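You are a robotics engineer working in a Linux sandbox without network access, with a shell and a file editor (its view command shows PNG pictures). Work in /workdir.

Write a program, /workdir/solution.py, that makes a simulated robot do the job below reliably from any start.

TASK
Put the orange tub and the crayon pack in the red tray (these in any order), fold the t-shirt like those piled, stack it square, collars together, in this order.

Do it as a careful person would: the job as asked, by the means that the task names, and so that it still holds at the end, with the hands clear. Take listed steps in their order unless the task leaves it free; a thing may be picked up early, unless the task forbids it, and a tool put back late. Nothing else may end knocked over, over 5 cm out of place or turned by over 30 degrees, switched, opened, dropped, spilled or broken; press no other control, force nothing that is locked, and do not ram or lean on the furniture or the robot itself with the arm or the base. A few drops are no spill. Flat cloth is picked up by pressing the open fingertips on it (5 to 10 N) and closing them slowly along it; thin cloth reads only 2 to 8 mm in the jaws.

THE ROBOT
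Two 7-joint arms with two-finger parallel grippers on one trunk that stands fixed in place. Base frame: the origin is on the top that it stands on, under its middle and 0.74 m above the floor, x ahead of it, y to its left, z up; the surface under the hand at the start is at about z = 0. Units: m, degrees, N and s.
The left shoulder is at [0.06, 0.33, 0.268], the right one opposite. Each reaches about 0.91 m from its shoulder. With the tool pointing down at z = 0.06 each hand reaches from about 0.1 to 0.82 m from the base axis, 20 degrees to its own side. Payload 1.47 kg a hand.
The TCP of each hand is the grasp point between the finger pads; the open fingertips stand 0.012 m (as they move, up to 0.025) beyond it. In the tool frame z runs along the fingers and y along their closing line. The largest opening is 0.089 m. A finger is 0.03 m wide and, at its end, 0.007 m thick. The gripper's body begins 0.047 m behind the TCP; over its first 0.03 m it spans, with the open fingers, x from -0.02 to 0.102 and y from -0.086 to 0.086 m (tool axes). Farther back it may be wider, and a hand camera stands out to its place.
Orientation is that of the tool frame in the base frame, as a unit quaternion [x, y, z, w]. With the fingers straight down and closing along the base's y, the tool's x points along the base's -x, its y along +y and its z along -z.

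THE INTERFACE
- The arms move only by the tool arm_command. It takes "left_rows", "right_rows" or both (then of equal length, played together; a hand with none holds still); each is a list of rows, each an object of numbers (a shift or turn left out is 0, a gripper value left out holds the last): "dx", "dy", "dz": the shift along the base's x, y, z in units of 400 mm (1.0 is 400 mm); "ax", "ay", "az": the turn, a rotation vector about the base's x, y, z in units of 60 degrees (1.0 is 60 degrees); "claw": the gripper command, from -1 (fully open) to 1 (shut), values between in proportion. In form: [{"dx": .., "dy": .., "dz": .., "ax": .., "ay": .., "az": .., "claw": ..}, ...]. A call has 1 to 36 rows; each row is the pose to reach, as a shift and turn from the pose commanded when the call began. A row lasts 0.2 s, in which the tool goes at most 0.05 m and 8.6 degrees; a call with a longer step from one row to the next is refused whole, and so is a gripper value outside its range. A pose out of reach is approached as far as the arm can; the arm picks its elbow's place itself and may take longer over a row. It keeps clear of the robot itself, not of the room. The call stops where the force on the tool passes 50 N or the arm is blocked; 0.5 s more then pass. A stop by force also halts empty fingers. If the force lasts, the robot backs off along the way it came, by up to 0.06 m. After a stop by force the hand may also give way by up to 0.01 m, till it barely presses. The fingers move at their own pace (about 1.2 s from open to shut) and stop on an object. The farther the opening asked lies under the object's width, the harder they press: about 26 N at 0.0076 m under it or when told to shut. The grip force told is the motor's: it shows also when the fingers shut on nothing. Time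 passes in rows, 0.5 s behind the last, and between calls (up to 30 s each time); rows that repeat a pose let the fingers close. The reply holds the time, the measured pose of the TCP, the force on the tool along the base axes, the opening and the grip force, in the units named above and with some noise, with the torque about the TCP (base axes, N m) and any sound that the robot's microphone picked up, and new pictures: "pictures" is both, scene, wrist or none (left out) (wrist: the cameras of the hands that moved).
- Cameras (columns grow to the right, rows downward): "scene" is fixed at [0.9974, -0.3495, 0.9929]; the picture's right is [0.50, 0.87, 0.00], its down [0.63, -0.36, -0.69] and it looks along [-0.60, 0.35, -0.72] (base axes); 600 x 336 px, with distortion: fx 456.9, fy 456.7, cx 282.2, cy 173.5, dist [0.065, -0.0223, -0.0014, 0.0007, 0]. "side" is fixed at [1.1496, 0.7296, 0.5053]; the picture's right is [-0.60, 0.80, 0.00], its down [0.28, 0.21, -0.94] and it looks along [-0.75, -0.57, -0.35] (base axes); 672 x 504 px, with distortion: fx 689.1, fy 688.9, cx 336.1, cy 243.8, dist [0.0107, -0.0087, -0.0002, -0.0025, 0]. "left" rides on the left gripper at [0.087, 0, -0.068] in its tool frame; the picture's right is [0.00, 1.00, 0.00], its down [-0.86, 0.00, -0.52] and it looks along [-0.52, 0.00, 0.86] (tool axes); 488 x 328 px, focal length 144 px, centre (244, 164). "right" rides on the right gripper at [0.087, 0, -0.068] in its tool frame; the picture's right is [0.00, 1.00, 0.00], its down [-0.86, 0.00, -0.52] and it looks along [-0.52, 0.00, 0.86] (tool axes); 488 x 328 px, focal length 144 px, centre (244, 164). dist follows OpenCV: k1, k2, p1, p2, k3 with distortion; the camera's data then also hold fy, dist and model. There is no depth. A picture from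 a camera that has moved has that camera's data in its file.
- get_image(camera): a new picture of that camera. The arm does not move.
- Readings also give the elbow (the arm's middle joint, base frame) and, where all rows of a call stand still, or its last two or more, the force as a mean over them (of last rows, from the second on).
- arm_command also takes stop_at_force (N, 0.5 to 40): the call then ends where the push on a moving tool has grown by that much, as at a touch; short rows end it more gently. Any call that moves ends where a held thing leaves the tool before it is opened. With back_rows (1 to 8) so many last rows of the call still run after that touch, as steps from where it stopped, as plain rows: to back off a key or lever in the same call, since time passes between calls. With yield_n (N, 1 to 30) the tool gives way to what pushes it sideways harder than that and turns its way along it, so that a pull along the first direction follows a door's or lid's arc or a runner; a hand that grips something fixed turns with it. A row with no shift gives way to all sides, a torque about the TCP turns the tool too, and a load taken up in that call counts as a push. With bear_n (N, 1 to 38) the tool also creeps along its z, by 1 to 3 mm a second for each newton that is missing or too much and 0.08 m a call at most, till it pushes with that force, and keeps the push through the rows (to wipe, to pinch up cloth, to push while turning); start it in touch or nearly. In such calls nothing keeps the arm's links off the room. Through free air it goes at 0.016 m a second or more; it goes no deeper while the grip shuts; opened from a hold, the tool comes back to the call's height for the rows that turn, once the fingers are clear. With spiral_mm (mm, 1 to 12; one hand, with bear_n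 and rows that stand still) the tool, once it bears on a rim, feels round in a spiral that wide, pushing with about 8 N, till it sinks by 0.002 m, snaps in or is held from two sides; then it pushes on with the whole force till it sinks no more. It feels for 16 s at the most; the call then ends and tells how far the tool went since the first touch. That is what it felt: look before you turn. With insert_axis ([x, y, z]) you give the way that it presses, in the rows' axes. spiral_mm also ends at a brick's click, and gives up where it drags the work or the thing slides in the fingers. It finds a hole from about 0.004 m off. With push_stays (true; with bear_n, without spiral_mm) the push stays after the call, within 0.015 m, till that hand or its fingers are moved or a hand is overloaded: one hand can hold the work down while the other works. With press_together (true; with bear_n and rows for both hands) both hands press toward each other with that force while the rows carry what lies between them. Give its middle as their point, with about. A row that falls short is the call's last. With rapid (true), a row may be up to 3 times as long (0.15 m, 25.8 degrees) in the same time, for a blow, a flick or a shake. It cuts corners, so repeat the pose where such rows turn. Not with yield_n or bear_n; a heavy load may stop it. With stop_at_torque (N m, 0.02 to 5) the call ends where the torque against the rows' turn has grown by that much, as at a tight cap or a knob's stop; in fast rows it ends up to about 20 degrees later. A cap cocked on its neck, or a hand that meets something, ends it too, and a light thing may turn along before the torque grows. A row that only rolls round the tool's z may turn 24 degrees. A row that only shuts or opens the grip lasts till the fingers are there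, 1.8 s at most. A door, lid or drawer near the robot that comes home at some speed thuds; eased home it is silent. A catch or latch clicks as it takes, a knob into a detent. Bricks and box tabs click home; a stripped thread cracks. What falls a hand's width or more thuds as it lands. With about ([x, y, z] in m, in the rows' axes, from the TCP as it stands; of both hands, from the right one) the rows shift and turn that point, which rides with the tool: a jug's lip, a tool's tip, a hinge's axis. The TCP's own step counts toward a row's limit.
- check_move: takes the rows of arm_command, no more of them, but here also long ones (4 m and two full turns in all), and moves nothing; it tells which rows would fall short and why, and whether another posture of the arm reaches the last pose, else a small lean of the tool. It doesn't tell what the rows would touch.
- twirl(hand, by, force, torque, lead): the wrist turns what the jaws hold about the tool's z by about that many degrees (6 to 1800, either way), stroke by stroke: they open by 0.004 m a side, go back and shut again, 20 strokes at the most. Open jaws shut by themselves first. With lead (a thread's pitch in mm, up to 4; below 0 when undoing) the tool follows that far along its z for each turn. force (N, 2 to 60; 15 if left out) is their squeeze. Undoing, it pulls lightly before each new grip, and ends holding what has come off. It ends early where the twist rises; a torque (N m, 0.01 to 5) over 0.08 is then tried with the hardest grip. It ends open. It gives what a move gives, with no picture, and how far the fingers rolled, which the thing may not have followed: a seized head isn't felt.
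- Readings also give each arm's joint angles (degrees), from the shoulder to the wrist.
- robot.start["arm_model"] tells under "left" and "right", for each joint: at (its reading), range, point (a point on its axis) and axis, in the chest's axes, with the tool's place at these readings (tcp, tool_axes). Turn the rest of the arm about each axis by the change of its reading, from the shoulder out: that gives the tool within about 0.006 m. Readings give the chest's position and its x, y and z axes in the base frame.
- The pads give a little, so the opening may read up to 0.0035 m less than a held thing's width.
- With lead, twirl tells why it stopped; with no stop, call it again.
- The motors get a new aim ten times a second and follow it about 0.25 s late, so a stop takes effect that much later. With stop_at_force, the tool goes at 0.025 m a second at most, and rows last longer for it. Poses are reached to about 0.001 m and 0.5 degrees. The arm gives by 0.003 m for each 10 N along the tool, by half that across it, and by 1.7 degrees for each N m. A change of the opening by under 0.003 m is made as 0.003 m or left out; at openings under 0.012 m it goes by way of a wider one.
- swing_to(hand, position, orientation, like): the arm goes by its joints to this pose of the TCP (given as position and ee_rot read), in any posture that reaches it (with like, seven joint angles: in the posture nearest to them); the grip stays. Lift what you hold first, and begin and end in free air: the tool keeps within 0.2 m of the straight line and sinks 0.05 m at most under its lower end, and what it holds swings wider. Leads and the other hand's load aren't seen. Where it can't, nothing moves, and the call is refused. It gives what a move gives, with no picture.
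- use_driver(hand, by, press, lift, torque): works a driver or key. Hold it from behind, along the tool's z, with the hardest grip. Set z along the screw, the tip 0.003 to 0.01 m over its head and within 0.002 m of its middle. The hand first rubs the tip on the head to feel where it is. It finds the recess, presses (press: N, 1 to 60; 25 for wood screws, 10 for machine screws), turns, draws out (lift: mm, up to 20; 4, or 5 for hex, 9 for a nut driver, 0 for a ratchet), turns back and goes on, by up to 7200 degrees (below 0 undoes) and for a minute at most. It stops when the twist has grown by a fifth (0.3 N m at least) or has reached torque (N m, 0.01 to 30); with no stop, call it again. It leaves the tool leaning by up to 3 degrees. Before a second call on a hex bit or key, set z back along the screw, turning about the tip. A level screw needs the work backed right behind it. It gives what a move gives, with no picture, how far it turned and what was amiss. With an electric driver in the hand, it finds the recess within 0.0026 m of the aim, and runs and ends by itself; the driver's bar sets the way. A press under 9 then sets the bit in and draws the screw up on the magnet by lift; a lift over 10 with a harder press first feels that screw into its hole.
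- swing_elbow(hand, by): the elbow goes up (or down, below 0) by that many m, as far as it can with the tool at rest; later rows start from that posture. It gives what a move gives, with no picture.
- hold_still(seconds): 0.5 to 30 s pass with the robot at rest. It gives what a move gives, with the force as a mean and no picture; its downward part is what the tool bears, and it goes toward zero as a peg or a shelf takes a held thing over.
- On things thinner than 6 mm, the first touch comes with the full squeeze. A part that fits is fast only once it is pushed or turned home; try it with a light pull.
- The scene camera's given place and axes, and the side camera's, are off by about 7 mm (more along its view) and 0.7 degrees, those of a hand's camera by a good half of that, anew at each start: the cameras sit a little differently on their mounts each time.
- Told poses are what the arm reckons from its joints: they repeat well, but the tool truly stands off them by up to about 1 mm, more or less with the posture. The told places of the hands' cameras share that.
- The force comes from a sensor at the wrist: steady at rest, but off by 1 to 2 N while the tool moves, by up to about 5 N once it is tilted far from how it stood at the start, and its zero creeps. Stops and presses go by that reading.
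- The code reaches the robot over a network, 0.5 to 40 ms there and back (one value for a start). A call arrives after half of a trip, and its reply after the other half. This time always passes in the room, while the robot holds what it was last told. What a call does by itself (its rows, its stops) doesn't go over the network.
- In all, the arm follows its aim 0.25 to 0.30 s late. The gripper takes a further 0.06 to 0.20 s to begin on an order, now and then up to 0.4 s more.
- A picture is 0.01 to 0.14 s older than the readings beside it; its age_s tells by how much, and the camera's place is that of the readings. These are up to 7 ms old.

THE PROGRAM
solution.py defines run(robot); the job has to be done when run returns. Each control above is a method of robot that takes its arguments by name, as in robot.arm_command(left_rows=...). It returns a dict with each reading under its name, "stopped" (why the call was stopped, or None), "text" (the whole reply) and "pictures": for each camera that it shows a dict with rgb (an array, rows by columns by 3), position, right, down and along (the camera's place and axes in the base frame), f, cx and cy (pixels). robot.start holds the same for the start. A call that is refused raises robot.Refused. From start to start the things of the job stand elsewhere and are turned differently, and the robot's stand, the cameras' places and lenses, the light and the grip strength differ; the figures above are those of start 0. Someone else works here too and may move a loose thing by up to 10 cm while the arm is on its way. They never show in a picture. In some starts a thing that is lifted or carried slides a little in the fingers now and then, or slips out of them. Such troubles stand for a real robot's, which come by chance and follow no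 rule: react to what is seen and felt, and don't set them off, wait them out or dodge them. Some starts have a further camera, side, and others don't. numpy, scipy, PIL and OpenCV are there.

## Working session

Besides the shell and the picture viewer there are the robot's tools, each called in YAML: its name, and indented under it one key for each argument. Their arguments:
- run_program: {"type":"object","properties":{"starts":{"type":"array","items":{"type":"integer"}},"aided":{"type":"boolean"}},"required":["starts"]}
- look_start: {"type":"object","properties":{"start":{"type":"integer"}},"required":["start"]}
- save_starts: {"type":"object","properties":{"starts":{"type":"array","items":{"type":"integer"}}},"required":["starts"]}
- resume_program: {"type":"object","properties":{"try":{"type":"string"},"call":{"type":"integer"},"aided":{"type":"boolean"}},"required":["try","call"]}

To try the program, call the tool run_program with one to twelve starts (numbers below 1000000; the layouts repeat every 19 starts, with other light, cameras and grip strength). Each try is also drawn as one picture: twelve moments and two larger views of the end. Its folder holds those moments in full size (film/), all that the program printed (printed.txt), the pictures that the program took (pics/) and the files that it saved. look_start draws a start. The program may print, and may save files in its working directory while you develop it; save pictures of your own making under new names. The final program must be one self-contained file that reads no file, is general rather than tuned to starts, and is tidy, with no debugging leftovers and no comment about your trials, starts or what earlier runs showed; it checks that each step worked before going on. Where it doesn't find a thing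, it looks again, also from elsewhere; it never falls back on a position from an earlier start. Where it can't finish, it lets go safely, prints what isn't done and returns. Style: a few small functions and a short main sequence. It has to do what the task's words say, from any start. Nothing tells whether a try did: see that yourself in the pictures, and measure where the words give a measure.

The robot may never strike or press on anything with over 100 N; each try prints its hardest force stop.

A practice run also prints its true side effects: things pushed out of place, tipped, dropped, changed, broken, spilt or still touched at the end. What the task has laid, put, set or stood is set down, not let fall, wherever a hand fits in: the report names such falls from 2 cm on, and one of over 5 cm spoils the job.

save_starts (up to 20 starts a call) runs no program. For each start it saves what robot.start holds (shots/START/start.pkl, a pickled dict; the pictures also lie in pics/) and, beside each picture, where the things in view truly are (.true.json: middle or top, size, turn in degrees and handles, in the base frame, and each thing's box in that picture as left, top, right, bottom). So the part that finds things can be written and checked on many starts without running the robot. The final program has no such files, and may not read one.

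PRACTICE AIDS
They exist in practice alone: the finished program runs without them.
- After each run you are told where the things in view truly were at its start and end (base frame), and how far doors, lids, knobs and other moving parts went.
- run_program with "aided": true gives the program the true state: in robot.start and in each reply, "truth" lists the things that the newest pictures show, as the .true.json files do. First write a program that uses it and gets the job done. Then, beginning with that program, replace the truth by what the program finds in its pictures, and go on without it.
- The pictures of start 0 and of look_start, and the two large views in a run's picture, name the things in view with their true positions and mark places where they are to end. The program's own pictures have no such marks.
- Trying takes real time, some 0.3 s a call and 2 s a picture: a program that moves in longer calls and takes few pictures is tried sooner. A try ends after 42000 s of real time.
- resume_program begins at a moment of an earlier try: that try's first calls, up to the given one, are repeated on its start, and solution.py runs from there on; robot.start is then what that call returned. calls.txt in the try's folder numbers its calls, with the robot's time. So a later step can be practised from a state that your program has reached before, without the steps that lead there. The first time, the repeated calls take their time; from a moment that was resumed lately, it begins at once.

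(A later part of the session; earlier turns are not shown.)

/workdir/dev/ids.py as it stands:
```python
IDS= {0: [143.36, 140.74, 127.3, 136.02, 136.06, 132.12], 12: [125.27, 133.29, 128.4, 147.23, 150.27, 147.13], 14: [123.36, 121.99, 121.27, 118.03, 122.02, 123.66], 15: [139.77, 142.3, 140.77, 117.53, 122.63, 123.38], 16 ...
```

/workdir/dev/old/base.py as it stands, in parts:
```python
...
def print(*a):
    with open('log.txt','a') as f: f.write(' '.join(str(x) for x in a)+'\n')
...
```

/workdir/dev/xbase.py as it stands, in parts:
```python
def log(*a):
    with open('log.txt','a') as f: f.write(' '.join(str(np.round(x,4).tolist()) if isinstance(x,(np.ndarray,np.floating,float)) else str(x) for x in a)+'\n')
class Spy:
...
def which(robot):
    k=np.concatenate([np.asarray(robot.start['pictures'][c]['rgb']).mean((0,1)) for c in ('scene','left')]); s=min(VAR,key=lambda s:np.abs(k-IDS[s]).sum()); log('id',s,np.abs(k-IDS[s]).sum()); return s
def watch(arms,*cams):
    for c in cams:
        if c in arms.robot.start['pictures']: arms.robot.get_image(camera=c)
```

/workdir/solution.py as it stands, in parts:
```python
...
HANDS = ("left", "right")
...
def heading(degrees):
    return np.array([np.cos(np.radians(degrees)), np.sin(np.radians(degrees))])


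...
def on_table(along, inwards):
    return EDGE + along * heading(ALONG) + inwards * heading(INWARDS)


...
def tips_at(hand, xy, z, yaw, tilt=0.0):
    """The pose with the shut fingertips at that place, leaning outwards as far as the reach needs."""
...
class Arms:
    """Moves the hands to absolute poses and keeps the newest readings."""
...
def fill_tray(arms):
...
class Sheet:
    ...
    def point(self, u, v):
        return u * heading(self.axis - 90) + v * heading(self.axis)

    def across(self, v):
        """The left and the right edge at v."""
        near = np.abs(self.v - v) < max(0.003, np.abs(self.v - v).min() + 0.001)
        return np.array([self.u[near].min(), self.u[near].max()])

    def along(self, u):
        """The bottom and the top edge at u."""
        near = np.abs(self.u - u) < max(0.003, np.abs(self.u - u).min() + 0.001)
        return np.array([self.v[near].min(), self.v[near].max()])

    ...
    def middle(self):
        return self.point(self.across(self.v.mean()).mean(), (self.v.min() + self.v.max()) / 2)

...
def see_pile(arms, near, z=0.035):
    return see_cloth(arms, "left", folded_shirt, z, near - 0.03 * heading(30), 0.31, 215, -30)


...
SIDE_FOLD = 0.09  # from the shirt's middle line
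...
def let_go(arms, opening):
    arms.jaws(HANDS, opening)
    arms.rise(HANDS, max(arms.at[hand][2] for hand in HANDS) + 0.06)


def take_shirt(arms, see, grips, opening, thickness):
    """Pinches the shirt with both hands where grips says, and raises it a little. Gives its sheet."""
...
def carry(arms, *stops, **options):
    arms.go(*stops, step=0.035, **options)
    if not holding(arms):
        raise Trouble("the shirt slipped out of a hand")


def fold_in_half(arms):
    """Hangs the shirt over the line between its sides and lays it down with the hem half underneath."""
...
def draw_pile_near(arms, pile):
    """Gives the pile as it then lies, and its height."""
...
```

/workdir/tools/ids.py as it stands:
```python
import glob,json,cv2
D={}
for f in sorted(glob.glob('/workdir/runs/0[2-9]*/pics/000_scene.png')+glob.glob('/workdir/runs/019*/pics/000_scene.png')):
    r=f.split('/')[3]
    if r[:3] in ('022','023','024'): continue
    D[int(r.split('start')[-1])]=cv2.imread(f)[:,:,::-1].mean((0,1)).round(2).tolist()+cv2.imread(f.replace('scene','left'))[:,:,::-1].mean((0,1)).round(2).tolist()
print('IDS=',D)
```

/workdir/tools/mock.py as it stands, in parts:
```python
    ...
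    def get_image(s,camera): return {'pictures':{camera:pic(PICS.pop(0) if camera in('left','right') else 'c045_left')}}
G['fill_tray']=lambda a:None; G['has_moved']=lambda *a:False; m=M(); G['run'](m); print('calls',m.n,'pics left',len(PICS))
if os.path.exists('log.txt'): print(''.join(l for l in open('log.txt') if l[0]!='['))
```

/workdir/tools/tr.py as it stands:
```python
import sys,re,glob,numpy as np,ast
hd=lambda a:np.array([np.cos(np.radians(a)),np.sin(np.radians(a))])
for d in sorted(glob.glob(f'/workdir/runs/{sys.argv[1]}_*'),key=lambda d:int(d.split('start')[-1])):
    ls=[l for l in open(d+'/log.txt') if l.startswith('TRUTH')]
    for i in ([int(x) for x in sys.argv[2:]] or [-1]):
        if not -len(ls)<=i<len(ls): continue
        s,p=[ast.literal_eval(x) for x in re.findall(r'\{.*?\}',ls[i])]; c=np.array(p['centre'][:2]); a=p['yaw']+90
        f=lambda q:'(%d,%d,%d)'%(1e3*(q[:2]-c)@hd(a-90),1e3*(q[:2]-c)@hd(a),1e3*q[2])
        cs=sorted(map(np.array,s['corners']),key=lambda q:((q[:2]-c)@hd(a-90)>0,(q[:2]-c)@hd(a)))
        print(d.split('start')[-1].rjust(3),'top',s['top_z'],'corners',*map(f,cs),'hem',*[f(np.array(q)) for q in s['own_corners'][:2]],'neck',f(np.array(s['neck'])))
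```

run_program:
  starts: [19,20,21,23,24,25,26,27,28,51,54,67]
  aided: true

```text
start 19: the program ran to its end; ended at 208 s after 143 calls; force stops 0; side effects: none; picture: runs/028_start19/film.png
truly, at the start (base frame, m): orange tub middle [0.47, 0.014, 0.021], turned 41.0 degrees; odds tray top [0.156, 0.085, 0.004], turned 135.0 degrees; crayon pack middle [0.232, -0.11, 0.011], turned -89.0 degrees; blue t-shirt middle [0.452, 0.326, 0.002], its own corners (two of the hem, then the upper outer ends) [[0.498, 0.045, 0.002], [0.733, 0.28, 0.002], [0.549, 0.586, 0.003], [0.192, 0.229, 0.003]], the middle of its top edge [0.308, 0.47, 0.002], 100% lying open
truly, at the end (base frame, m): orange tub middle [0.124, 0.118, 0.025], turned 40.0 degrees; odds tray top [0.156, 0.085, 0.004], turned 135.0 degrees; crayon pack middle [0.182, 0.059, 0.015], turned -46.0 degrees; blue t-shirt middle [0.735, 0.636, 0.053], its own corners (two of the hem, then the upper outer ends) [[0.658, 0.693, 0.043], [0.679, 0.718, 0.043], [0.683, 0.616, 0.051], [0.74, 0.699, 0.043]], the middle of its top edge [0.65, 0.711, 0.046], 28% lying open; folded blue t-shirt middle [0.727, 0.636, 0.031], turned 48.0 degrees; folded blue t-shirt middle [0.719, 0.647, 0.01], turned 47.0 degrees; red tray middle [0.156, 0.085, 0.015], turned 135.0 degrees

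start 20: the program ran to its end; ended at 202 s after 134 calls; force stops 0; side effects: none; picture: runs/028_start20/film.png
truly, at the start (base frame, m): orange tub middle [0.369, 0.062, 0.021], turned -66.0 degrees; odds tray top [0.156, 0.085, 0.004], turned 135.0 degrees; crayon pack middle [0.093, -0.078, 0.011], turned -64.0 degrees; blue t-shirt middle [0.452, 0.326, 0.002], its own corners (two of the hem, then the upper outer ends) [[0.498, 0.045, 0.002], [0.733, 0.28, 0.002], [0.549, 0.586, 0.003], [0.192, 0.229, 0.003]], the middle of its top edge [0.308, 0.47, 0.002], 100% lying open
truly, at the end (base frame, m): orange tub middle [0.124, 0.118, 0.025], turned -66.0 degrees; odds tray top [0.156, 0.086, 0.004], turned 135.0 degrees; crayon pack middle [0.18, 0.061, 0.015], turned -45.0 degrees; blue t-shirt middle [0.798, 0.522, 0.053], its own corners (two of the hem, then the upper outer ends) [[0.763, 0.606, 0.043], [0.79, 0.62, 0.043], [0.745, 0.528, 0.051], [0.834, 0.569, 0.043]], the middle of its top edge [0.767, 0.633, 0.043], 29% lying open; folded blue t-shirt middle [0.787, 0.53, 0.031], turned 16.0 degrees; folded blue t-shirt middle [0.788, 0.536, 0.01], turned 14.0 degrees; red tray middle [0.156, 0.086, 0.015], turned 135.0 degrees

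start 21: the program ran to its end; ended at 190 s after 132 calls; force stops 0; side effects: none; picture: runs/028_start21/film.png
truly, at the start (base frame, m): orange tub middle [0.344, -0.029, 0.021], turned 140.0 degrees; odds tray top [0.156, 0.085, 0.004], turned 135.0 degrees; crayon pack middle [0.134, -0.064, 0.011], turned -87.0 degrees; blue t-shirt middle [0.44, 0.292, 0.002], its own corners (two of the hem, then the upper outer ends) [[0.49, 0.011, 0.002], [0.722, 0.249, 0.002], [0.535, 0.553, 0.003], [0.182, 0.192, 0.003]], the middle of its top edge [0.295, 0.434, 0.002], 100% lying open; folded blue t-shirt middle [0.759, 0.508, 0.031], turned 38.0 degrees; red tray middle [0.156, 0.085, 0.015], turned 135.0 degrees; folded blue t-shirt middle [0.763, 0.525, 0.01], turned 35.0 degrees
truly, at the end (base frame, m): orange tub middle [0.125, 0.117, 0.025], turned 140.0 degrees; odds tray top [0.156, 0.086, 0.004], turned 135.0 degrees; crayon pack middle [0.181, 0.058, 0.015], turned -45.0 degrees; blue t-shirt middle [0.773, 0.508, 0.052], its own corners (two of the hem, then the upper outer ends) [[0.698, 0.575, 0.043], [0.732, 0.596, 0.043], [0.724, 0.491, 0.051], [0.788, 0.565, 0.043]], the middle of its top edge [0.704, 0.599, 0.046], 28% lying open; folded blue t-shirt middle [0.762, 0.504, 0.031], turned 37.0 degrees; folded blue t-shirt middle [0.765, 0.52, 0.01], turned 36.0 degrees; red tray middle [0.156, 0.086, 0.015], turned 135.0 degrees

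start 23: the program ran to its end; ended at 198 s after 133 calls; force stops 0; side effects: none; picture: runs/028_start23/film.png
truly, at the start (base frame, m): orange tub middle [0.258, -0.052, 0.021], turned 13.0 degrees; odds tray top [0.156, 0.085, 0.004], turned 135.0 degrees; crayon pack middle [0.137, -0.093, 0.011], turned 145.0 degrees; blue t-shirt middle [0.42, 0.321, 0.002], its own corners (two of the hem, then the upper outer ends) [[0.474, 0.041, 0.002], [0.702, 0.283, 0.002], [0.51, 0.583, 0.003], [0.163, 0.216, 0.003]], the middle of its top edge [0.272, 0.46, 0.002], 100% lying open; folded blue t-shirt middle [0.779, 0.535, 0.031], turned 60.0 degrees; folded blue t-shirt middle [0.769, 0.544, 0.01], turned 57.0 degrees
truly, at the end (base frame, m): orange tub middle [0.124, 0.114, 0.025], turned 14.0 degrees; odds tray top [0.156, 0.085, 0.004], turned 135.0 degrees; crayon pack middle [0.179, 0.058, 0.015], turned 135.0 degrees; blue t-shirt middle [0.788, 0.541, 0.053], its own corners (two of the hem, then the upper outer ends) [[0.708, 0.585, 0.043], [0.715, 0.608, 0.043], [0.745, 0.508, 0.051], [0.783, 0.605, 0.043]], the middle of its top edge [0.692, 0.599, 0.045], 28% lying open; folded blue t-shirt middle [0.775, 0.539, 0.031], turned 59.0 degrees; folded blue t-shirt middle [0.764, 0.546, 0.01], turned 58.0 degrees; red tray middle [0.156, 0.085, 0.015], turned 135.0 degrees

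start 24: the program ran to its end; ended at 195 s after 132 calls; force stops 0; side effects: none; picture: runs/028_start24/film.png
truly, at the start (base frame, m): orange tub middle [0.314, 0.127, 0.021], turned 100.0 degrees; odds tray top [0.156, 0.085, 0.004], turned 135.0 degrees; crayon pack middle [0.254, -0.128, 0.011], turned 96.0 degrees; blue t-shirt middle [0.452, 0.326, 0.002], its own corners (two of the hem, then the upper outer ends) [[0.498, 0.045, 0.002], [0.733, 0.28, 0.002], [0.549, 0.586, 0.003], [0.192, 0.229, 0.003]], the middle of its top edge [0.308, 0.47, 0.002], 100% lying open; folded blue t-shirt middle [0.75, 0.562, 0.031], turned 54.0 degrees
truly, at the end (base frame, m): orange tub middle [0.127, 0.118, 0.025], turned 100.0 degrees; odds tray top [0.156, 0.086, 0.004], turned 135.0 degrees; crayon pack middle [0.182, 0.059, 0.015], turned 134.0 degrees; blue t-shirt middle [0.757, 0.563, 0.052], its own corners (two of the hem, then the upper outer ends) [[0.666, 0.607, 0.043], [0.693, 0.635, 0.043], [0.71, 0.535, 0.051], [0.756, 0.626, 0.043]], the middle of its top edge [0.666, 0.629, 0.044], 28% lying open; folded blue t-shirt middle [0.749, 0.561, 0.031], turned 54.0 degrees; folded blue t-shirt middle [0.738, 0.568, 0.01], turned 52.0 degrees; red tray middle [0.156, 0.086, 0.015], turned 135.0 degrees

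start 25: the program ran to its end; ended at 189 s after 133 calls; force stops 0; side effects: none; picture: runs/028_start25/film.png
truly, at the start (base frame, m): orange tub middle [0.282, 0.012, 0.021], turned 17.0 degrees; odds tray top [0.156, 0.085, 0.004], turned 135.0 degrees; crayon pack middle [0.42, 0.053, 0.011], turned -31.0 degrees; blue t-shirt middle [0.452, 0.326, 0.002], its own corners (two of the hem, then the upper outer ends) [[0.498, 0.045, 0.002], [0.733, 0.28, 0.002], [0.549, 0.586, 0.003], [0.192, 0.229, 0.003]], the middle of its top edge [0.308, 0.47, 0.002], 100% lying open; folded blue t-shirt middle [0.721, 0.635, 0.031], turned 46.0 degrees; folded blue t-shirt middle [0.719, 0.648, 0.01], turned 43.0 degrees; red tray middle [0.156, 0.085, 0.015], turned 135.0 degrees
truly, at the end (base frame, m): orange tub middle [0.124, 0.115, 0.025], turned 17.0 degrees; odds tray top [0.156, 0.085, 0.004], turned 135.0 degrees; crayon pack middle [0.182, 0.057, 0.015], turned -45.0 degrees; blue t-shirt middle [0.728, 0.635, 0.053], its own corners (two of the hem, then the upper outer ends) [[0.653, 0.697, 0.043], [0.673, 0.71, 0.043], [0.679, 0.612, 0.056], [0.736, 0.698, 0.043]], the middle of its top edge [0.647, 0.715, 0.049], 27% lying open; folded blue t-shirt middle [0.719, 0.635, 0.031], turned 45.0 degrees; folded blue t-shirt middle [0.716, 0.646, 0.01], turned 44.0 degrees; red tray middle [0.156, 0.085, 0.015], turned 135.0 degrees

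start 26: the program ran to its end; ended at 194 s after 132 calls; force stops 0; side effects: none; picture: runs/028_start26/film.png
truly, at the start (base frame, m): orange tub middle [0.294, -0.102, 0.021], turned -87.0 degrees; odds tray top [0.156, 0.085, 0.004], turned 135.0 degrees; crayon pack middle [0.355, -0.007, 0.011], turned 173.0 degrees; blue t-shirt middle [0.428, 0.323, 0.002], its own corners (two of the hem, then the upper outer ends) [[0.471, 0.041, 0.002], [0.709, 0.274, 0.002], [0.528, 0.582, 0.003], [0.167, 0.229, 0.003]], the middle of its top edge [0.286, 0.468, 0.002], 100% lying open
truly, at the end (base frame, m): orange tub middle [0.122, 0.119, 0.025], turned -87.0 degrees; odds tray top [0.156, 0.086, 0.004], turned 135.0 degrees; crayon pack middle [0.183, 0.058, 0.015], turned 136.0 degrees; blue t-shirt middle [0.799, 0.504, 0.053], its own corners (two of the hem, then the upper outer ends) [[0.733, 0.566, 0.043], [0.744, 0.584, 0.043], [0.747, 0.483, 0.051], [0.812, 0.565, 0.043]], the middle of its top edge [0.717, 0.585, 0.043], 28% lying open; folded blue t-shirt middle [0.786, 0.505, 0.031], turned 45.0 degrees; folded blue t-shirt middle [0.783, 0.516, 0.01], turned 43.0 degrees; red tray middle [0.156, 0.086, 0.015], turned 135.0 degrees

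start 27: the program ran to its end; ended at 195 s after 131 calls; force stops 0; side effects: none; picture: runs/028_start27/film.png
truly, at the start (base frame, m): orange tub middle [0.401, 0.014, 0.021], turned -92.0 degrees; odds tray top [0.156, 0.085, 0.004], turned 135.0 degrees; crayon pack middle [0.309, -0.066, 0.011], turned -31.0 degrees; blue t-shirt middle [0.452, 0.326, 0.002], its own corners (two of the hem, then the upper outer ends) [[0.498, 0.045, 0.002], [0.733, 0.28, 0.002], [0.549, 0.586, 0.003], [0.192, 0.229, 0.003]], the middle of its top edge [0.308, 0.47, 0.002], 100% lying open; folded blue t-shirt middle [0.805, 0.54, 0.031], turned 64.0 degrees; red tray middle [0.156, 0.085, 0.015], turned 135.0 degrees; folded blue t-shirt middle [0.796, 0.55, 0.01], turned 62.0 degrees
truly, at the end (base frame, m): orange tub middle [0.121, 0.119, 0.025], turned -92.0 degrees; odds tray top [0.156, 0.086, 0.004], turned 135.0 degrees; crayon pack middle [0.18, 0.058, 0.015], turned -46.0 degrees; blue t-shirt middle [0.814, 0.541, 0.053], its own corners (two of the hem, then the upper outer ends) [[0.734, 0.577, 0.043], [0.742, 0.602, 0.043], [0.767, 0.515, 0.051], [0.806, 0.597, 0.043]], the middle of its top edge [0.714, 0.593, 0.043], 29% lying open; folded blue t-shirt middle [0.804, 0.54, 0.031], turned 63.0 degrees; folded blue t-shirt middle [0.794, 0.549, 0.01], turned 62.0 degrees; red tray middle [0.156, 0.086, 0.015], turned 135.0 degrees

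start 28: the program ran to its end; ended at 219 s after 142 calls; force stops 0; side effects: none; picture: runs/028_start28/film.png
truly, at the start (base frame, m): orange tub middle [0.425, -0.014, 0.021], turned 84.0 degrees; odds tray top [0.156, 0.085, 0.004], turned 135.0 degrees; crayon pack middle [0.122, -0.103, 0.011], turned 119.0 degrees; blue t-shirt middle [0.455, 0.283, 0.002], its own corners (two of the hem, then the upper outer ends) [[0.504, 0.002, 0.002], [0.737, 0.24, 0.002], [0.55, 0.543, 0.003], [0.197, 0.183, 0.003]], the middle of its top edge [0.31, 0.425, 0.002], 100% lying open; red tray middle [0.156, 0.085, 0.015], turned 135.0 degrees; folded blue t-shirt middle [0.71, 0.609, 0.031], turned 25.0 degrees
truly, at the end (base frame, m): orange tub middle [0.123, 0.116, 0.025], turned 85.0 degrees; odds tray top [0.156, 0.086, 0.004], turned 135.0 degrees; crayon pack middle [0.179, 0.06, 0.015], turned 136.0 degrees; blue t-shirt middle [0.715, 0.602, 0.053], its own corners (two of the hem, then the upper outer ends) [[0.666, 0.681, 0.043], [0.69, 0.683, 0.043], [0.656, 0.619, 0.052], [0.749, 0.66, 0.043]], the middle of its top edge [0.654, 0.704, 0.043], 29% lying open; folded blue t-shirt middle [0.706, 0.611, 0.031], turned 24.0 degrees; folded blue t-shirt middle [0.707, 0.621, 0.01], turned 23.0 degrees; red tray middle [0.156, 0.086, 0.015], turned 135.0 degrees

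start 51: the program ran to its end; ended at 192 s after 133 calls; force stops 0; side effects: none; picture: runs/028_start51/film.png
truly, at the start (base frame, m): orange tub middle [0.197, -0.147, 0.021], turned 19.0 degrees; odds tray top [0.156, 0.085, 0.004], turned 135.0 degrees; crayon pack middle [0.304, -0.073, 0.011], turned -173.0 degrees; blue t-shirt middle [0.446, 0.309, 0.002], its own corners (two of the hem, then the upper outer ends) [[0.491, 0.028, 0.002], [0.727, 0.262, 0.002], [0.544, 0.568, 0.003], [0.186, 0.213, 0.003]], the middle of its top edge [0.303, 0.453, 0.002], 100% lying open; red tray middle [0.156, 0.085, 0.015], turned 135.0 degrees
truly, at the end (base frame, m): orange tub middle [0.122, 0.116, 0.025], turned 18.0 degrees; odds tray top [0.156, 0.086, 0.004], turned 135.0 degrees; crayon pack middle [0.178, 0.057, 0.015], turned 135.0 degrees; blue t-shirt middle [0.799, 0.498, 0.053], its own corners (two of the hem, then the upper outer ends) [[0.733, 0.548, 0.043], [0.732, 0.576, 0.043], [0.742, 0.476, 0.051], [0.814, 0.553, 0.043]], the middle of its top edge [0.71, 0.572, 0.043], 27% lying open; folded blue t-shirt middle [0.78, 0.503, 0.031], turned 49.0 degrees; folded blue t-shirt middle [0.772, 0.515, 0.01], turned 47.0 degrees; red tray middle [0.156, 0.086, 0.015], turned 135.0 degrees

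start 54: the program ran to its end; ended at 193 s after 132 calls; force stops 1, the hardest at 50 N; side effects: none; picture: runs/028_start54/film.png
truly, at the start (base frame, m): orange tub middle [0.386, 0.076, 0.021], turned 36.0 degrees; odds tray top [0.156, 0.085, 0.004], turned 135.0 degrees; crayon pack middle [0.228, -0.122, 0.011], turned -128.0 degrees; blue t-shirt middle [0.452, 0.326, 0.002], its own corners (two of the hem, then the upper outer ends) [[0.498, 0.045, 0.002], [0.733, 0.28, 0.002], [0.549, 0.586, 0.003], [0.192, 0.229, 0.003]], the middle of its top edge [0.308, 0.47, 0.002], 100% lying open; red tray middle [0.156, 0.085, 0.015], turned 135.0 degrees; folded blue t-shirt middle [0.749, 0.577, 0.031], turned 37.0 degrees; folded blue t-shirt middle [0.753, 0.594, 0.01], turned 34.0 degrees
truly, at the end (base frame, m): orange tub middle [0.123, 0.115, 0.025], turned 36.0 degrees; odds tray top [0.156, 0.086, 0.004], turned 135.0 degrees; crayon pack middle [0.18, 0.055, 0.015], turned -45.0 degrees; blue t-shirt middle [0.755, 0.573, 0.054], its own corners (two of the hem, then the upper outer ends) [[0.695, 0.638, 0.043], [0.722, 0.639, 0.045], [0.7, 0.562, 0.051], [0.772, 0.633, 0.043]], the middle of its top edge [0.686, 0.667, 0.043], 28% lying open; folded blue t-shirt middle [0.747, 0.575, 0.031], turned 36.0 degrees; folded blue t-shirt middle [0.75, 0.591, 0.01], turned 35.0 degrees; red tray middle [0.156, 0.086, 0.015], turned 135.0 degrees

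start 67: the program ran to its end; ended at 201 s after 141 calls; force stops 0; side effects: none; picture: runs/028_start67/film.png
truly, at the start (base frame, m): orange tub middle [0.356, -0.005, 0.021], turned -144.0 degrees; odds tray top [0.156, 0.085, 0.004], turned 135.0 degrees; crayon pack middle [0.257, -0.129, 0.011], turned 19.0 degrees; blue t-shirt middle [0.456, 0.276, 0.002], its own corners (two of the hem, then the upper outer ends) [[0.505, -0.005, 0.002], [0.738, 0.232, 0.002], [0.552, 0.536, 0.003], [0.198, 0.176, 0.003]], the middle of its top edge [0.312, 0.418, 0.002], 100% lying open
truly, at the end (base frame, m): orange tub middle [0.121, 0.119, 0.025], turned -144.0 degrees; odds tray top [0.156, 0.085, 0.004], turned 135.0 degrees; crayon pack middle [0.181, 0.057, 0.015], turned -45.0 degrees; blue t-shirt middle [0.795, 0.562, 0.052], its own corners (two of the hem, then the upper outer ends) [[0.706, 0.588, 0.043], [0.713, 0.616, 0.043], [0.757, 0.523, 0.051], [0.774, 0.62, 0.043]], the middle of its top edge [0.69, 0.603, 0.044], 29% lying open; folded blue t-shirt middle [0.79, 0.557, 0.031], turned 69.0 degrees; folded blue t-shirt middle [0.783, 0.567, 0.01], turned 68.0 degrees; red tray middle [0.156, 0.085, 0.015], turned 135.0 degrees
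```

```bash
cd /workdir; python3 tools/tr.py 028 0 1 | cut -c1-175; grep -h -B3 -A3 "passed its limit" runs/028_start54/log.txt | cut -c1-260; for d in runs/028*; do grep -h HALF $d/log.txt | tail -1; done;  python3 tools/fres.py 028
```

```text
 19 top 0.081 corners (-69,-100,65) (-93,101,50) (86,-107,63) (93,100,56) hem (-5,89,43) (26,92,43) neck (5,109,44)
 19 top 0.071 corners (-73,-99,55) (-97,99,49) (85,-107,64) (90,101,57) hem (-5,90,43) (25,91,43) neck (2,108,46)
 20 top 0.083 corners (-68,-112,72) (-89,98,52) (97,-107,57) (96,94,53) hem (-3,79,43) (26,86,43) neck (9,105,43)
 20 top 0.072 corners (-70,-112,59) (-92,95,52) (97,-107,58) (96,94,53) hem (-3,79,43) (25,86,43) neck (7,104,43)
 21 top 0.08 corners (-75,-101,61) (-89,101,55) (95,-101,67) (90,104,64) hem (-12,96,43) (26,93,43) neck (7,110,46)
 21 top 0.07 corners (-75,-101,64) (-92,99,52) (96,-101,67) (90,104,64) hem (-12,96,43) (26,92,43) neck (6,111,46)
 23 top 0.08 corners (-64,-112,59) (-86,98,51) (94,-107,69) (98,91,52) hem (5,82,43) (28,86,43) neck (11,102,44)
 23 top 0.073 corners (-68,-110,49) (-90,96,49) (94,-107,69) (97,90,53) hem (5,82,43) (28,86,43) neck (8,102,46)
 24 top 0.08 corners (-72,-98,65) (-89,103,54) (90,-103,59) (94,97,55) hem (-11,94,43) (25,89,43) neck (6,108,43)
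 24 top 0.072 corners (-75,-96,56) (-94,99,51) (90,-103,59) (94,98,55) hem (-13,94,43) (25,89,43) neck (4,107,44)
 25 top 0.077 corners (-61,-107,62) (-93,102,51) (88,-100,65) (89,104,60) hem (-5,92,43) (17,87,43) neck (5,109,49)
 25 top 0.073 corners (-65,-109,56) (-97,99,49) (87,-101,66) (87,104,60) hem (-5,91,43) (17,87,43) neck (2,108,48)
 26 top 0.079 corners (-60,-113,69) (-90,98,51) (92,-104,56) (93,96,54) hem (2,81,43) (23,86,44) neck (6,107,43)
 26 top 0.073 corners (-63,-113,56) (-94,96,47) (92,-104,56) (91,96,55) hem (2,81,43) (23,86,43) neck (4,106,43)
 27 top 0.086 corners (-71,-101,70) (-93,98,51) (90,-104,58) (97,94,58) hem (0,79,43) (25,84,43) neck (7,104,43)
 27 top 0.074 corners (-65,-111,61) (-95,96,51) (90,-104,58) (96,94,59) hem (0,79,43) (25,84,43) neck (4,103,43)
 28 top 0.076 corners (-70,-117,61) (-97,98,55) (88,-108,66) (85,104,64) hem (-10,81,43) (11,73,43) neck (-9,108,43)
 28 top 0.07 corners (-70,-117,64) (-101,95,52) (86,-108,67) (85,101,55) hem (-12,81,43) (10,73,43) neck (-13,105,43)
 51 top 0.081 corners (-70,-118,57) (-86,86,50) (96,-107,60) (89,98,63) hem (1,65,43) (21,85,44) neck (5,98,44)
 51 top 0.077 corners (-74,-115,62) (-88,84,49) (96,-107,60) (89,98,64) hem (1,65,43) (22,84,43) neck (4,97,43)
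 54 top 0.078 corners (-63,-110,63) (-96,104,53) (83,-104,69) (87,109,62) hem (-9,83,43) (14,69,46) neck (2,112,43)
 54 top 0.078 corners (-64,-109,54) (-99,101,51) (82,-103,69) (84,109,62) hem (-9,82,43) (13,67,45) neck (0,111,43)
 67 top 0.08 corners (-67,-105,62) (-92,104,52) (92,-98,58) (90,105,63) hem (-4,90,43) (24,94,43) neck (6,110,43)
 67 top 0.071 corners (-73,-103,51) (-96,102,52) (92,-98,58) (88,105,64) hem (-4,89,43) (23,93,43) neck (4,110,43)
[63] get_image left
[64] t=92.7 L [0.381, 0.249, 0.084] F[-0.5, 0.0, 0.1] op0.08  
[65] t=94.6 L [0.381, 0.25, 0.061] F[-0.6, 0.3, 0.3] op0.08 stopped in row 4 (left hand): the force on the tool changed by as much as was asked; the commanded p 
[66] t=95.7 L [0.382, 0.25, 0.058] F[-1.2, -0.2, 3.3] op0.08 stopped in row 2 (left hand): the force on the tool passed its limit at 50 N (the readings are from  
[67] t=100.2 L [-0.001, 0.15, 0.055] F[1.8, 4.2, 12.1] op0.0817  
[68] t=101.4 L [-0.005, 0.151, 0.119] F[-0.4, 0.1, 0.3] op0.08  
[69] t=102.1 L [-0.005, 0.151, 0.14] F[-0.5, -0.2, 0.4] op0.08 R [-0.536, 0.003, 0.249] F[0.0, -0.1, 0.2] op0.0883  
HALF 0.032 [-0.4858, 0.21, 0.003] [-0.1754, 0.2065, 0.002] [-0.3352, 0.2234, 0.002] [0.4317, 0.2304]
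HALF 0.031 [-0.5013, 0.2114, 0.002] [-0.1768, 0.2036, 0.004] [-0.338, 0.2263, 0.003] [0.4272, 0.2281]
HALF 0.024 [-0.4978, 0.2135, 0.002] [-0.1782, 0.2121, 0.002] [-0.3366, 0.2263, 0.006] [0.4428, 0.2261]
HALF 0.029 [-0.507, 0.21, 0.002] [-0.1803, 0.2114, 0.002] [-0.3408, 0.2249, 0.006] [0.4319, 0.227]
HALF 0.029 [-0.4978, 0.2065, 0.002] [-0.1796, 0.2093, 0.002] [-0.3401, 0.227, 0.005] [0.4299, 0.2279]
HALF 0.031 [-0.5028, 0.2128, 0.002] [-0.1768, 0.2022, 0.003] [-0.3408, 0.2263, 0.005] [0.4304, 0.2296]
HALF 0.031 [-0.4964, 0.2135, 0.002] [-0.1789, 0.2044, 0.002] [-0.3373, 0.227, 0.005] [0.428, 0.2311]
HALF 0.03 [-0.5042, 0.2128, 0.002] [-0.1803, 0.2044, 0.002] [-0.3451, 0.2249, 0.002] [0.434, 0.2305]
HALF 0.034 [-0.4936, 0.2121, 0.002] [-0.1683, 0.1895, 0.003] [-0.3458, 0.2326, 0.005] [0.4268, 0.2388]
HALF 0.032 [-0.4992, 0.2164, 0.002] [-0.1796, 0.2065, 0.002] [-0.3401, 0.2256, 0.006] [0.4228, 0.2286]
HALF 0.03 [-0.4794, 0.2051, 0.003] [-0.2178, 0.1626, 0.002] [-0.3366, 0.2249, 0.002] [0.4188, 0.2353]
HALF 0.03 [-0.4886, 0.2086, 0.003] [-0.1789, 0.2086, 0.002] [-0.3352, 0.2249, 0.002] [0.4354, 0.2294]
  19 pile [180. 219.] stack u  -90   96 v -116  118 size [186. 234.] | end size [190. 235.] home off 3 mm 1 deg pics 5 4
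  20 pile [180. 217.] stack u  -86  101 v -121  113 size [187. 233.] | end size [190. 230.] home off 8 mm 2 deg pics 4 4
  21 pile [180. 217.] stack u  -87  100 v -108  124 size [187. 233.] | end size [191. 236.] home off 10 mm 1 deg pics 4 4
  23 pile [180. 217.] stack u  -85   99 v -121  114 size [184. 234.] | end size [189. 235.] home off 9 mm 1 deg pics 4 4
  24 pile [180. 217.] stack u  -85   99 v -110  117 size [184. 227.] | end size [188. 229.] home off 4 mm 0 deg pics 4 4
  25 pile [179. 216.] stack u  -89   95 v -112  117 size [184. 229.] | end size [187. 229.] home off 5 mm 1 deg pics 4 4
  26 pile [179. 217.] stack u  -85   97 v -119  115 size [182. 234.] | end size [188. 234.] home off 8 mm 1 deg pics 4 4
  27 pile [181. 220.] stack u  -90  101 v -121  116 size [191. 238.] | end size [195. 238.] home off 4 mm -0 deg pics 4 4
  28 pile [180. 219.] stack u  -94   95 v -127  118 size [189. 245.] | end size [189. 237.] home off 1 mm 2 deg pics 5 4
  51 pile [179. 216.] stack u  -82  107 v -128  111 size [189. 239.] | end size [187. 231.] home off 6 mm 1 deg pics 4 4
  54 pile [180. 218.] stack u  -91   95 v -117  119 size [186. 236.] | end size [188. 238.] home off 3 mm 1 deg pics 4 4
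  67 pile [180. 217.] stack u  -90   98 v -116  116 size [188. 232.] | end size [191. 232.] home off 5 mm 1 deg pics 5 4
```

View /workdir/out/a.png

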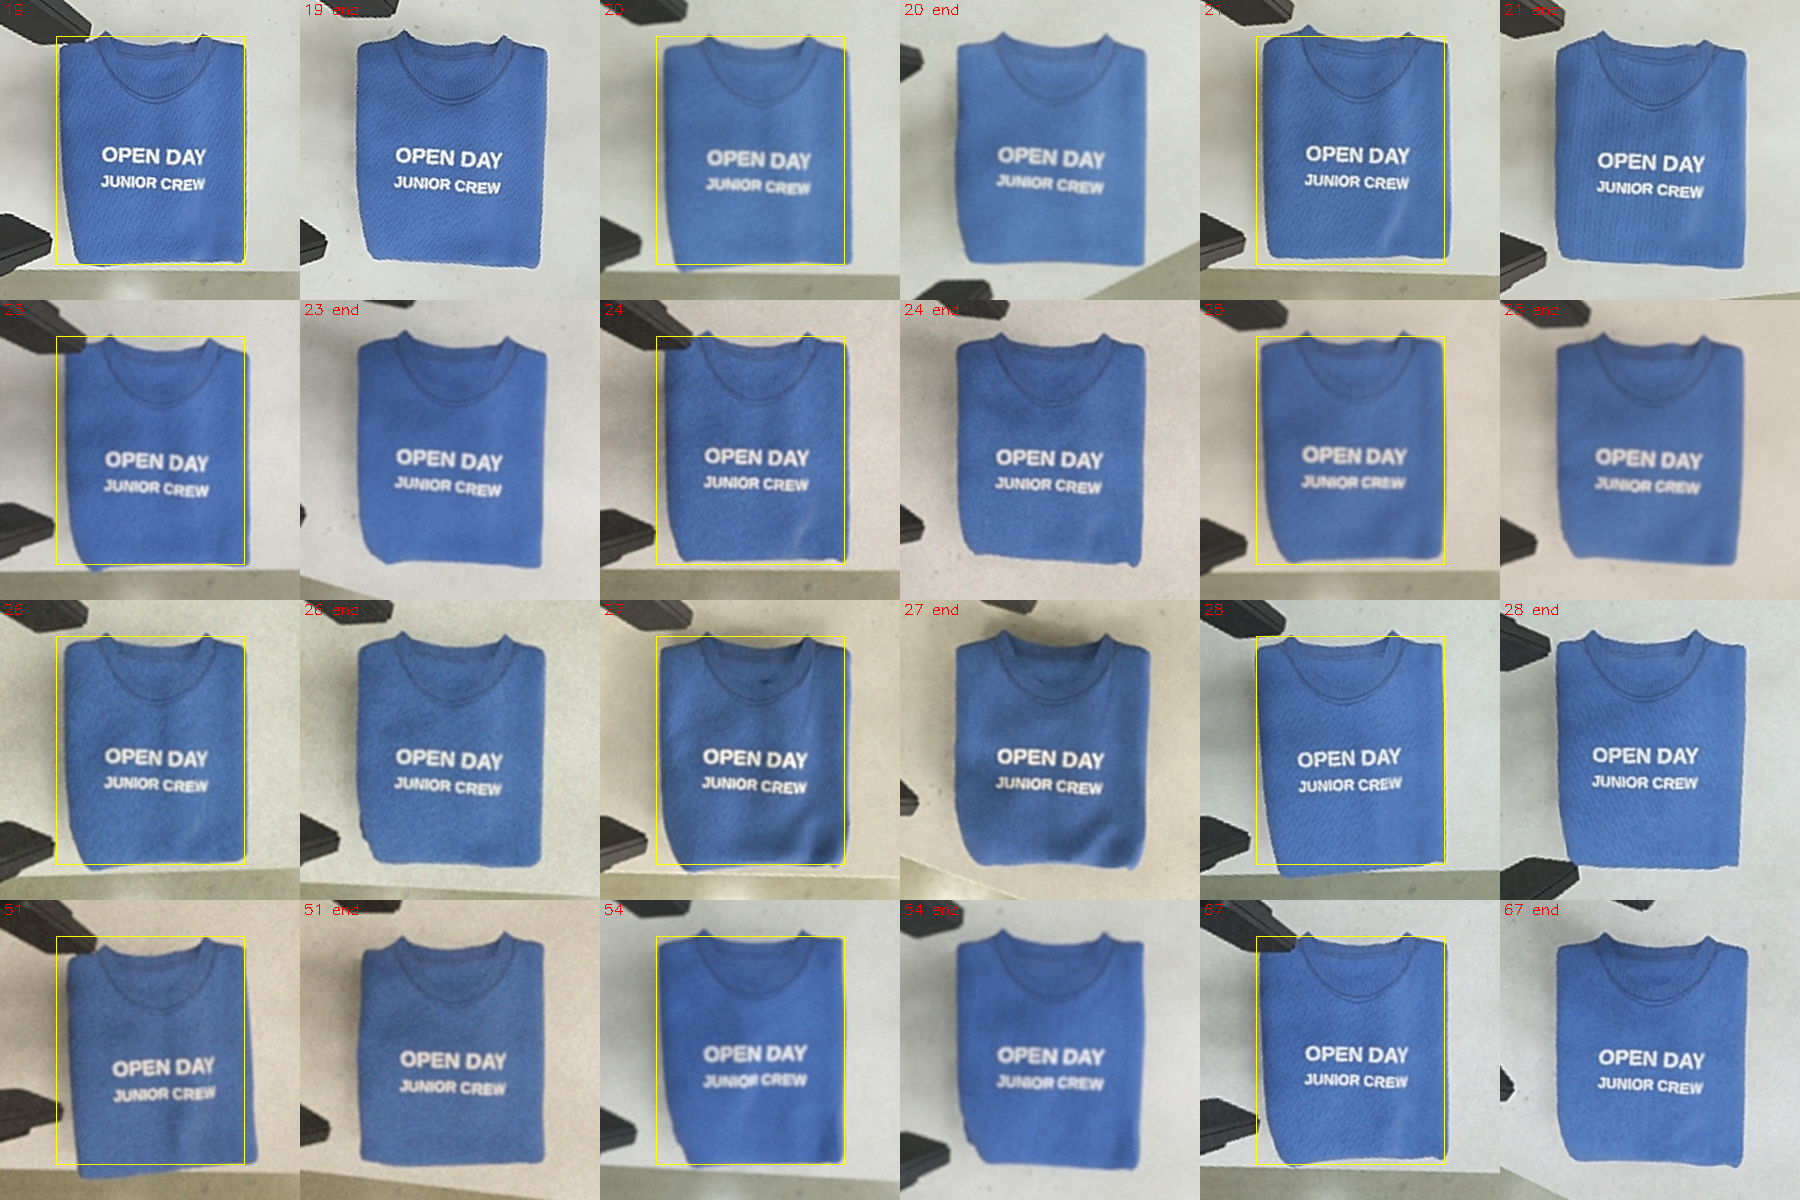

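```bash
cd /workdir; echo "B(skew .025,x0 .07,e1 -.17/.11): 0 4 8 9 11 12"; python3 tools/tr.py 020 0 | cut -c1-100; sed -n '/^\[8[0-9]\]/p;/^\[9[0-2]\]/p' runs/028_start24/log.txt | cut -c1-150 | sed -n 6,13p
```

```text
B(skew .025,x0 .07,e1 -.17/.11): 0 4 8 9 11 12
  0 top 0.087 corners (-79,-110,72) (-101,101,52) (87,-105,66) (85,107,64) hem (-21,70,43) (27,77,43
  1 top 0.073 corners (-76,-108,57) (-93,104,52) (86,-107,56) (87,103,64) hem (-9,82,43) (11,72,45) 
  4 top 0.081 corners (-79,-118,64) (-103,92,45) (85,-108,57) (81,101,59) hem (-17,65,45) (24,70,45)
  5 top 0.084 corners (-68,-105,68) (-88,98,50) (85,-114,50) (89,98,65) hem (-1,77,43) (33,70,43) ne
  6 top 0.078 corners (-71,-115,70) (-91,99,55) (84,-106,64) (90,93,61) hem (-3,84,43) (21,83,45) ne
  8 top 0.083 corners (-86,-96,63) (-101,89,51) (88,-103,58) (88,96,62) hem (-16,77,43) (21,83,43) n
  9 top 0.082 corners (-70,-110,69) (-97,89,50) (97,-100,64) (90,101,57) hem (-26,80,43) (11,87,43) 
 10 top 0.033 corners (-567,37,18) (-871,170,19) (-483,176,10) (-824,330,16) hem (-792,336,2) (-499,
 11 top 0.081 corners (-82,-113,65) (-104,97,46) (88,-100,67) (85,105,67) hem (-15,64,45) (24,76,43)
 12 top 0.077 corners (-83,-104,62) (-91,100,57) (82,-113,66) (92,91,58) hem (-46,86,43) (22,84,43) 
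 13 top 0.08 corners (-79,-115,67) (-83,94,55) (95,-104,48) (87,96,61) hem (-5,69,43) (13,72,43) nec
 14 top 0.078 corners (-83,-97,53) (-93,94,53) (86,-106,62) (86,97,64) hem (-8,87,43) (15,87,43) nec
[85] t=123.4 L [-0.249, 0.191, 0.031] F[0.8, -0.9, 6.9] op0.0071 R [-0.25, 0.028, 0.031] F[-0.5, 0.7, 8.4] op0.0071  
[86] t=124.7 L [-0.249, 0.197, 0.068] F[1.0, -1.2, -0.6] op0.0067 R [-0.252, 0.029, 0.065] F[-1.2, 1.4, -0.5] op0.0067  
[87] t=129.7 L [0.086, 0.233, 0.414] F[2.1, -2.0, -0.7] op0.0067 R [0.066, 0.063, 0.405] F[-2.4, 2.5, -0.4] op0.0063  
[88] t=133.2 L [-0.078, 0.232, 0.19] F[2.2, -1.8, 0.0] op0.0067 R [-0.079, 0.06, 0.189] F[-1.6, 2.0, -0.4] op0.0061  
[89] t=135.2 L [0.072, 0.233, 0.087] F[1.8, -2.1, 0.2] op0.0067 R [0.061, 0.061, 0.084] F[-2.4, 1.6, 0.8] op0.0061  
[90] t=136.4 L [0.072, 0.233, 0.087] F[0.0, 0.2, 0.3] op0.0279 R [0.06, 0.06, 0.083] F[0.1, -0.1, 0.6] op0.0275  
[91] t=137.8 L [0.072, 0.234, 0.147] F[0.0, 0.2, 0.2] op0.0279 R [0.06, 0.061, 0.146] F[-0.2, 0.1, -0.1] op0.0279  
[92] t=138.5 L [0.072, 0.233, 0.147] F[0.2, 0.4, -0.1] op0.0279 R [0.06, 0.06, 0.146] F[0.1, 0.2, -0.1] op0.0279  
```

```bash
cd /workdir; cat > dev/x4.py <<'E'

V={'W1':dict(turn=14,dv=0.0,u=-0.19,t0=0,dv0=0),'W2':dict(turn=14,dv=0.025,u=-0.19,t0=0,dv0=0),'W3':dict(turn=20,dv=0.035,u=-0.192,t0=0,dv0=0),'W4':dict(turn=10,dv=0.025,u=-0.19,t0=10,dv0=-0.01)}
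VAR={4:'W1',23:'W2',42:'W3',61:'W4',10:'W1',29:'W2',48:'W3',67:'W4',9:'W1',28:'W2',47:'W3',66:'W4'}
def tlog(arms,tag):
    T=arms.robot.truth; log('TRUTH',tag,T['blue t-shirt'],T.get('folded blue t-shirt'))
def fold_onto_pile(arms, pile, top):
    def grip_line(sheet, u=SIDE_FOLD):
        v = np.mean([sheet.along(sheet.u.mean() + u)[0] for u in (-0.1, 0, 0.1)])
        return sheet.point(sheet.across(v + 0.025).mean() + u, v + 0.101)
    def hands_at(middle, axis, z, half=0.079, tilt=0.0):
        return {hand: tips_at(hand, middle + v * heading(axis), z, axis, tilt + apart)
                for hand, v, apart in zip(HANDS, (half, -half), (-12, 9))}
    def over_pile(u, height, tilt=0.0, turn=0.0, v=0.0):
        return hands_at(pile.middle() + pile.point(u, v - 0.004), pile.axis - turn, top + height, 0.082, tilt)
    sheet = take_shirt(arms, see_halved, lambda sheet: hands_at(grip_line(sheet), sheet.axis, 0.003), 0.046, 0.0057)
    carry(arms, hands_at(grip_line(sheet, SIDE_FOLD - 0.03), sheet.axis, 0.3),
          over_pile(-0.1, 0.35), over_pile(0.083, 0.345, 0, P['t0'], P['dv0']), rest=2)
    carry(arms, over_pile(P['u'], 0.09, 4, P['turn'], P['dv']), over_pile(-0.08, 0.12, 0, P['turn']/3, P['dv']/3))
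    carry(arms, over_pile(0.051, 0.03), over_pile(0.071, 0.017))
    let_go(arms, 0.028)
def run(robot):
    global P
    s=which(robot); log('VAR',s,VAR[s]); P=V[VAR[s]]; arms=Arms(Spy(robot)); fill_tray(arms)
    fold_in_half(arms)
    home = see_pile(arms, see_pile(arms, on_table(0.33, 0.24)).middle())
    pile, top = draw_pile_near(arms, home)
    fold_onto_pile(arms, pile, top)
    see_pile(arms, pile.middle(), 0.058); tlog(arms,'laid'); watch(arms,'scene','side')
E
cat dev/p[0-6]_*.py dev/ids.py dev/xbase.py dev/x4.py > solution.py; python3 -c "exec(open('/workdir/solution.py').read()); print([s for s in VAR if s not in IDS])"; sed "s/^G\['fill_tray'\]/G['which']=lambda r:42; G['tlog']=lambda *a:0; G['fill_tray']/" tools/mock.py > tools/mock2.py; python3 tools/mock2.py
```

```text
[]
calls 49 pics left 2
VAR 42 W3
```

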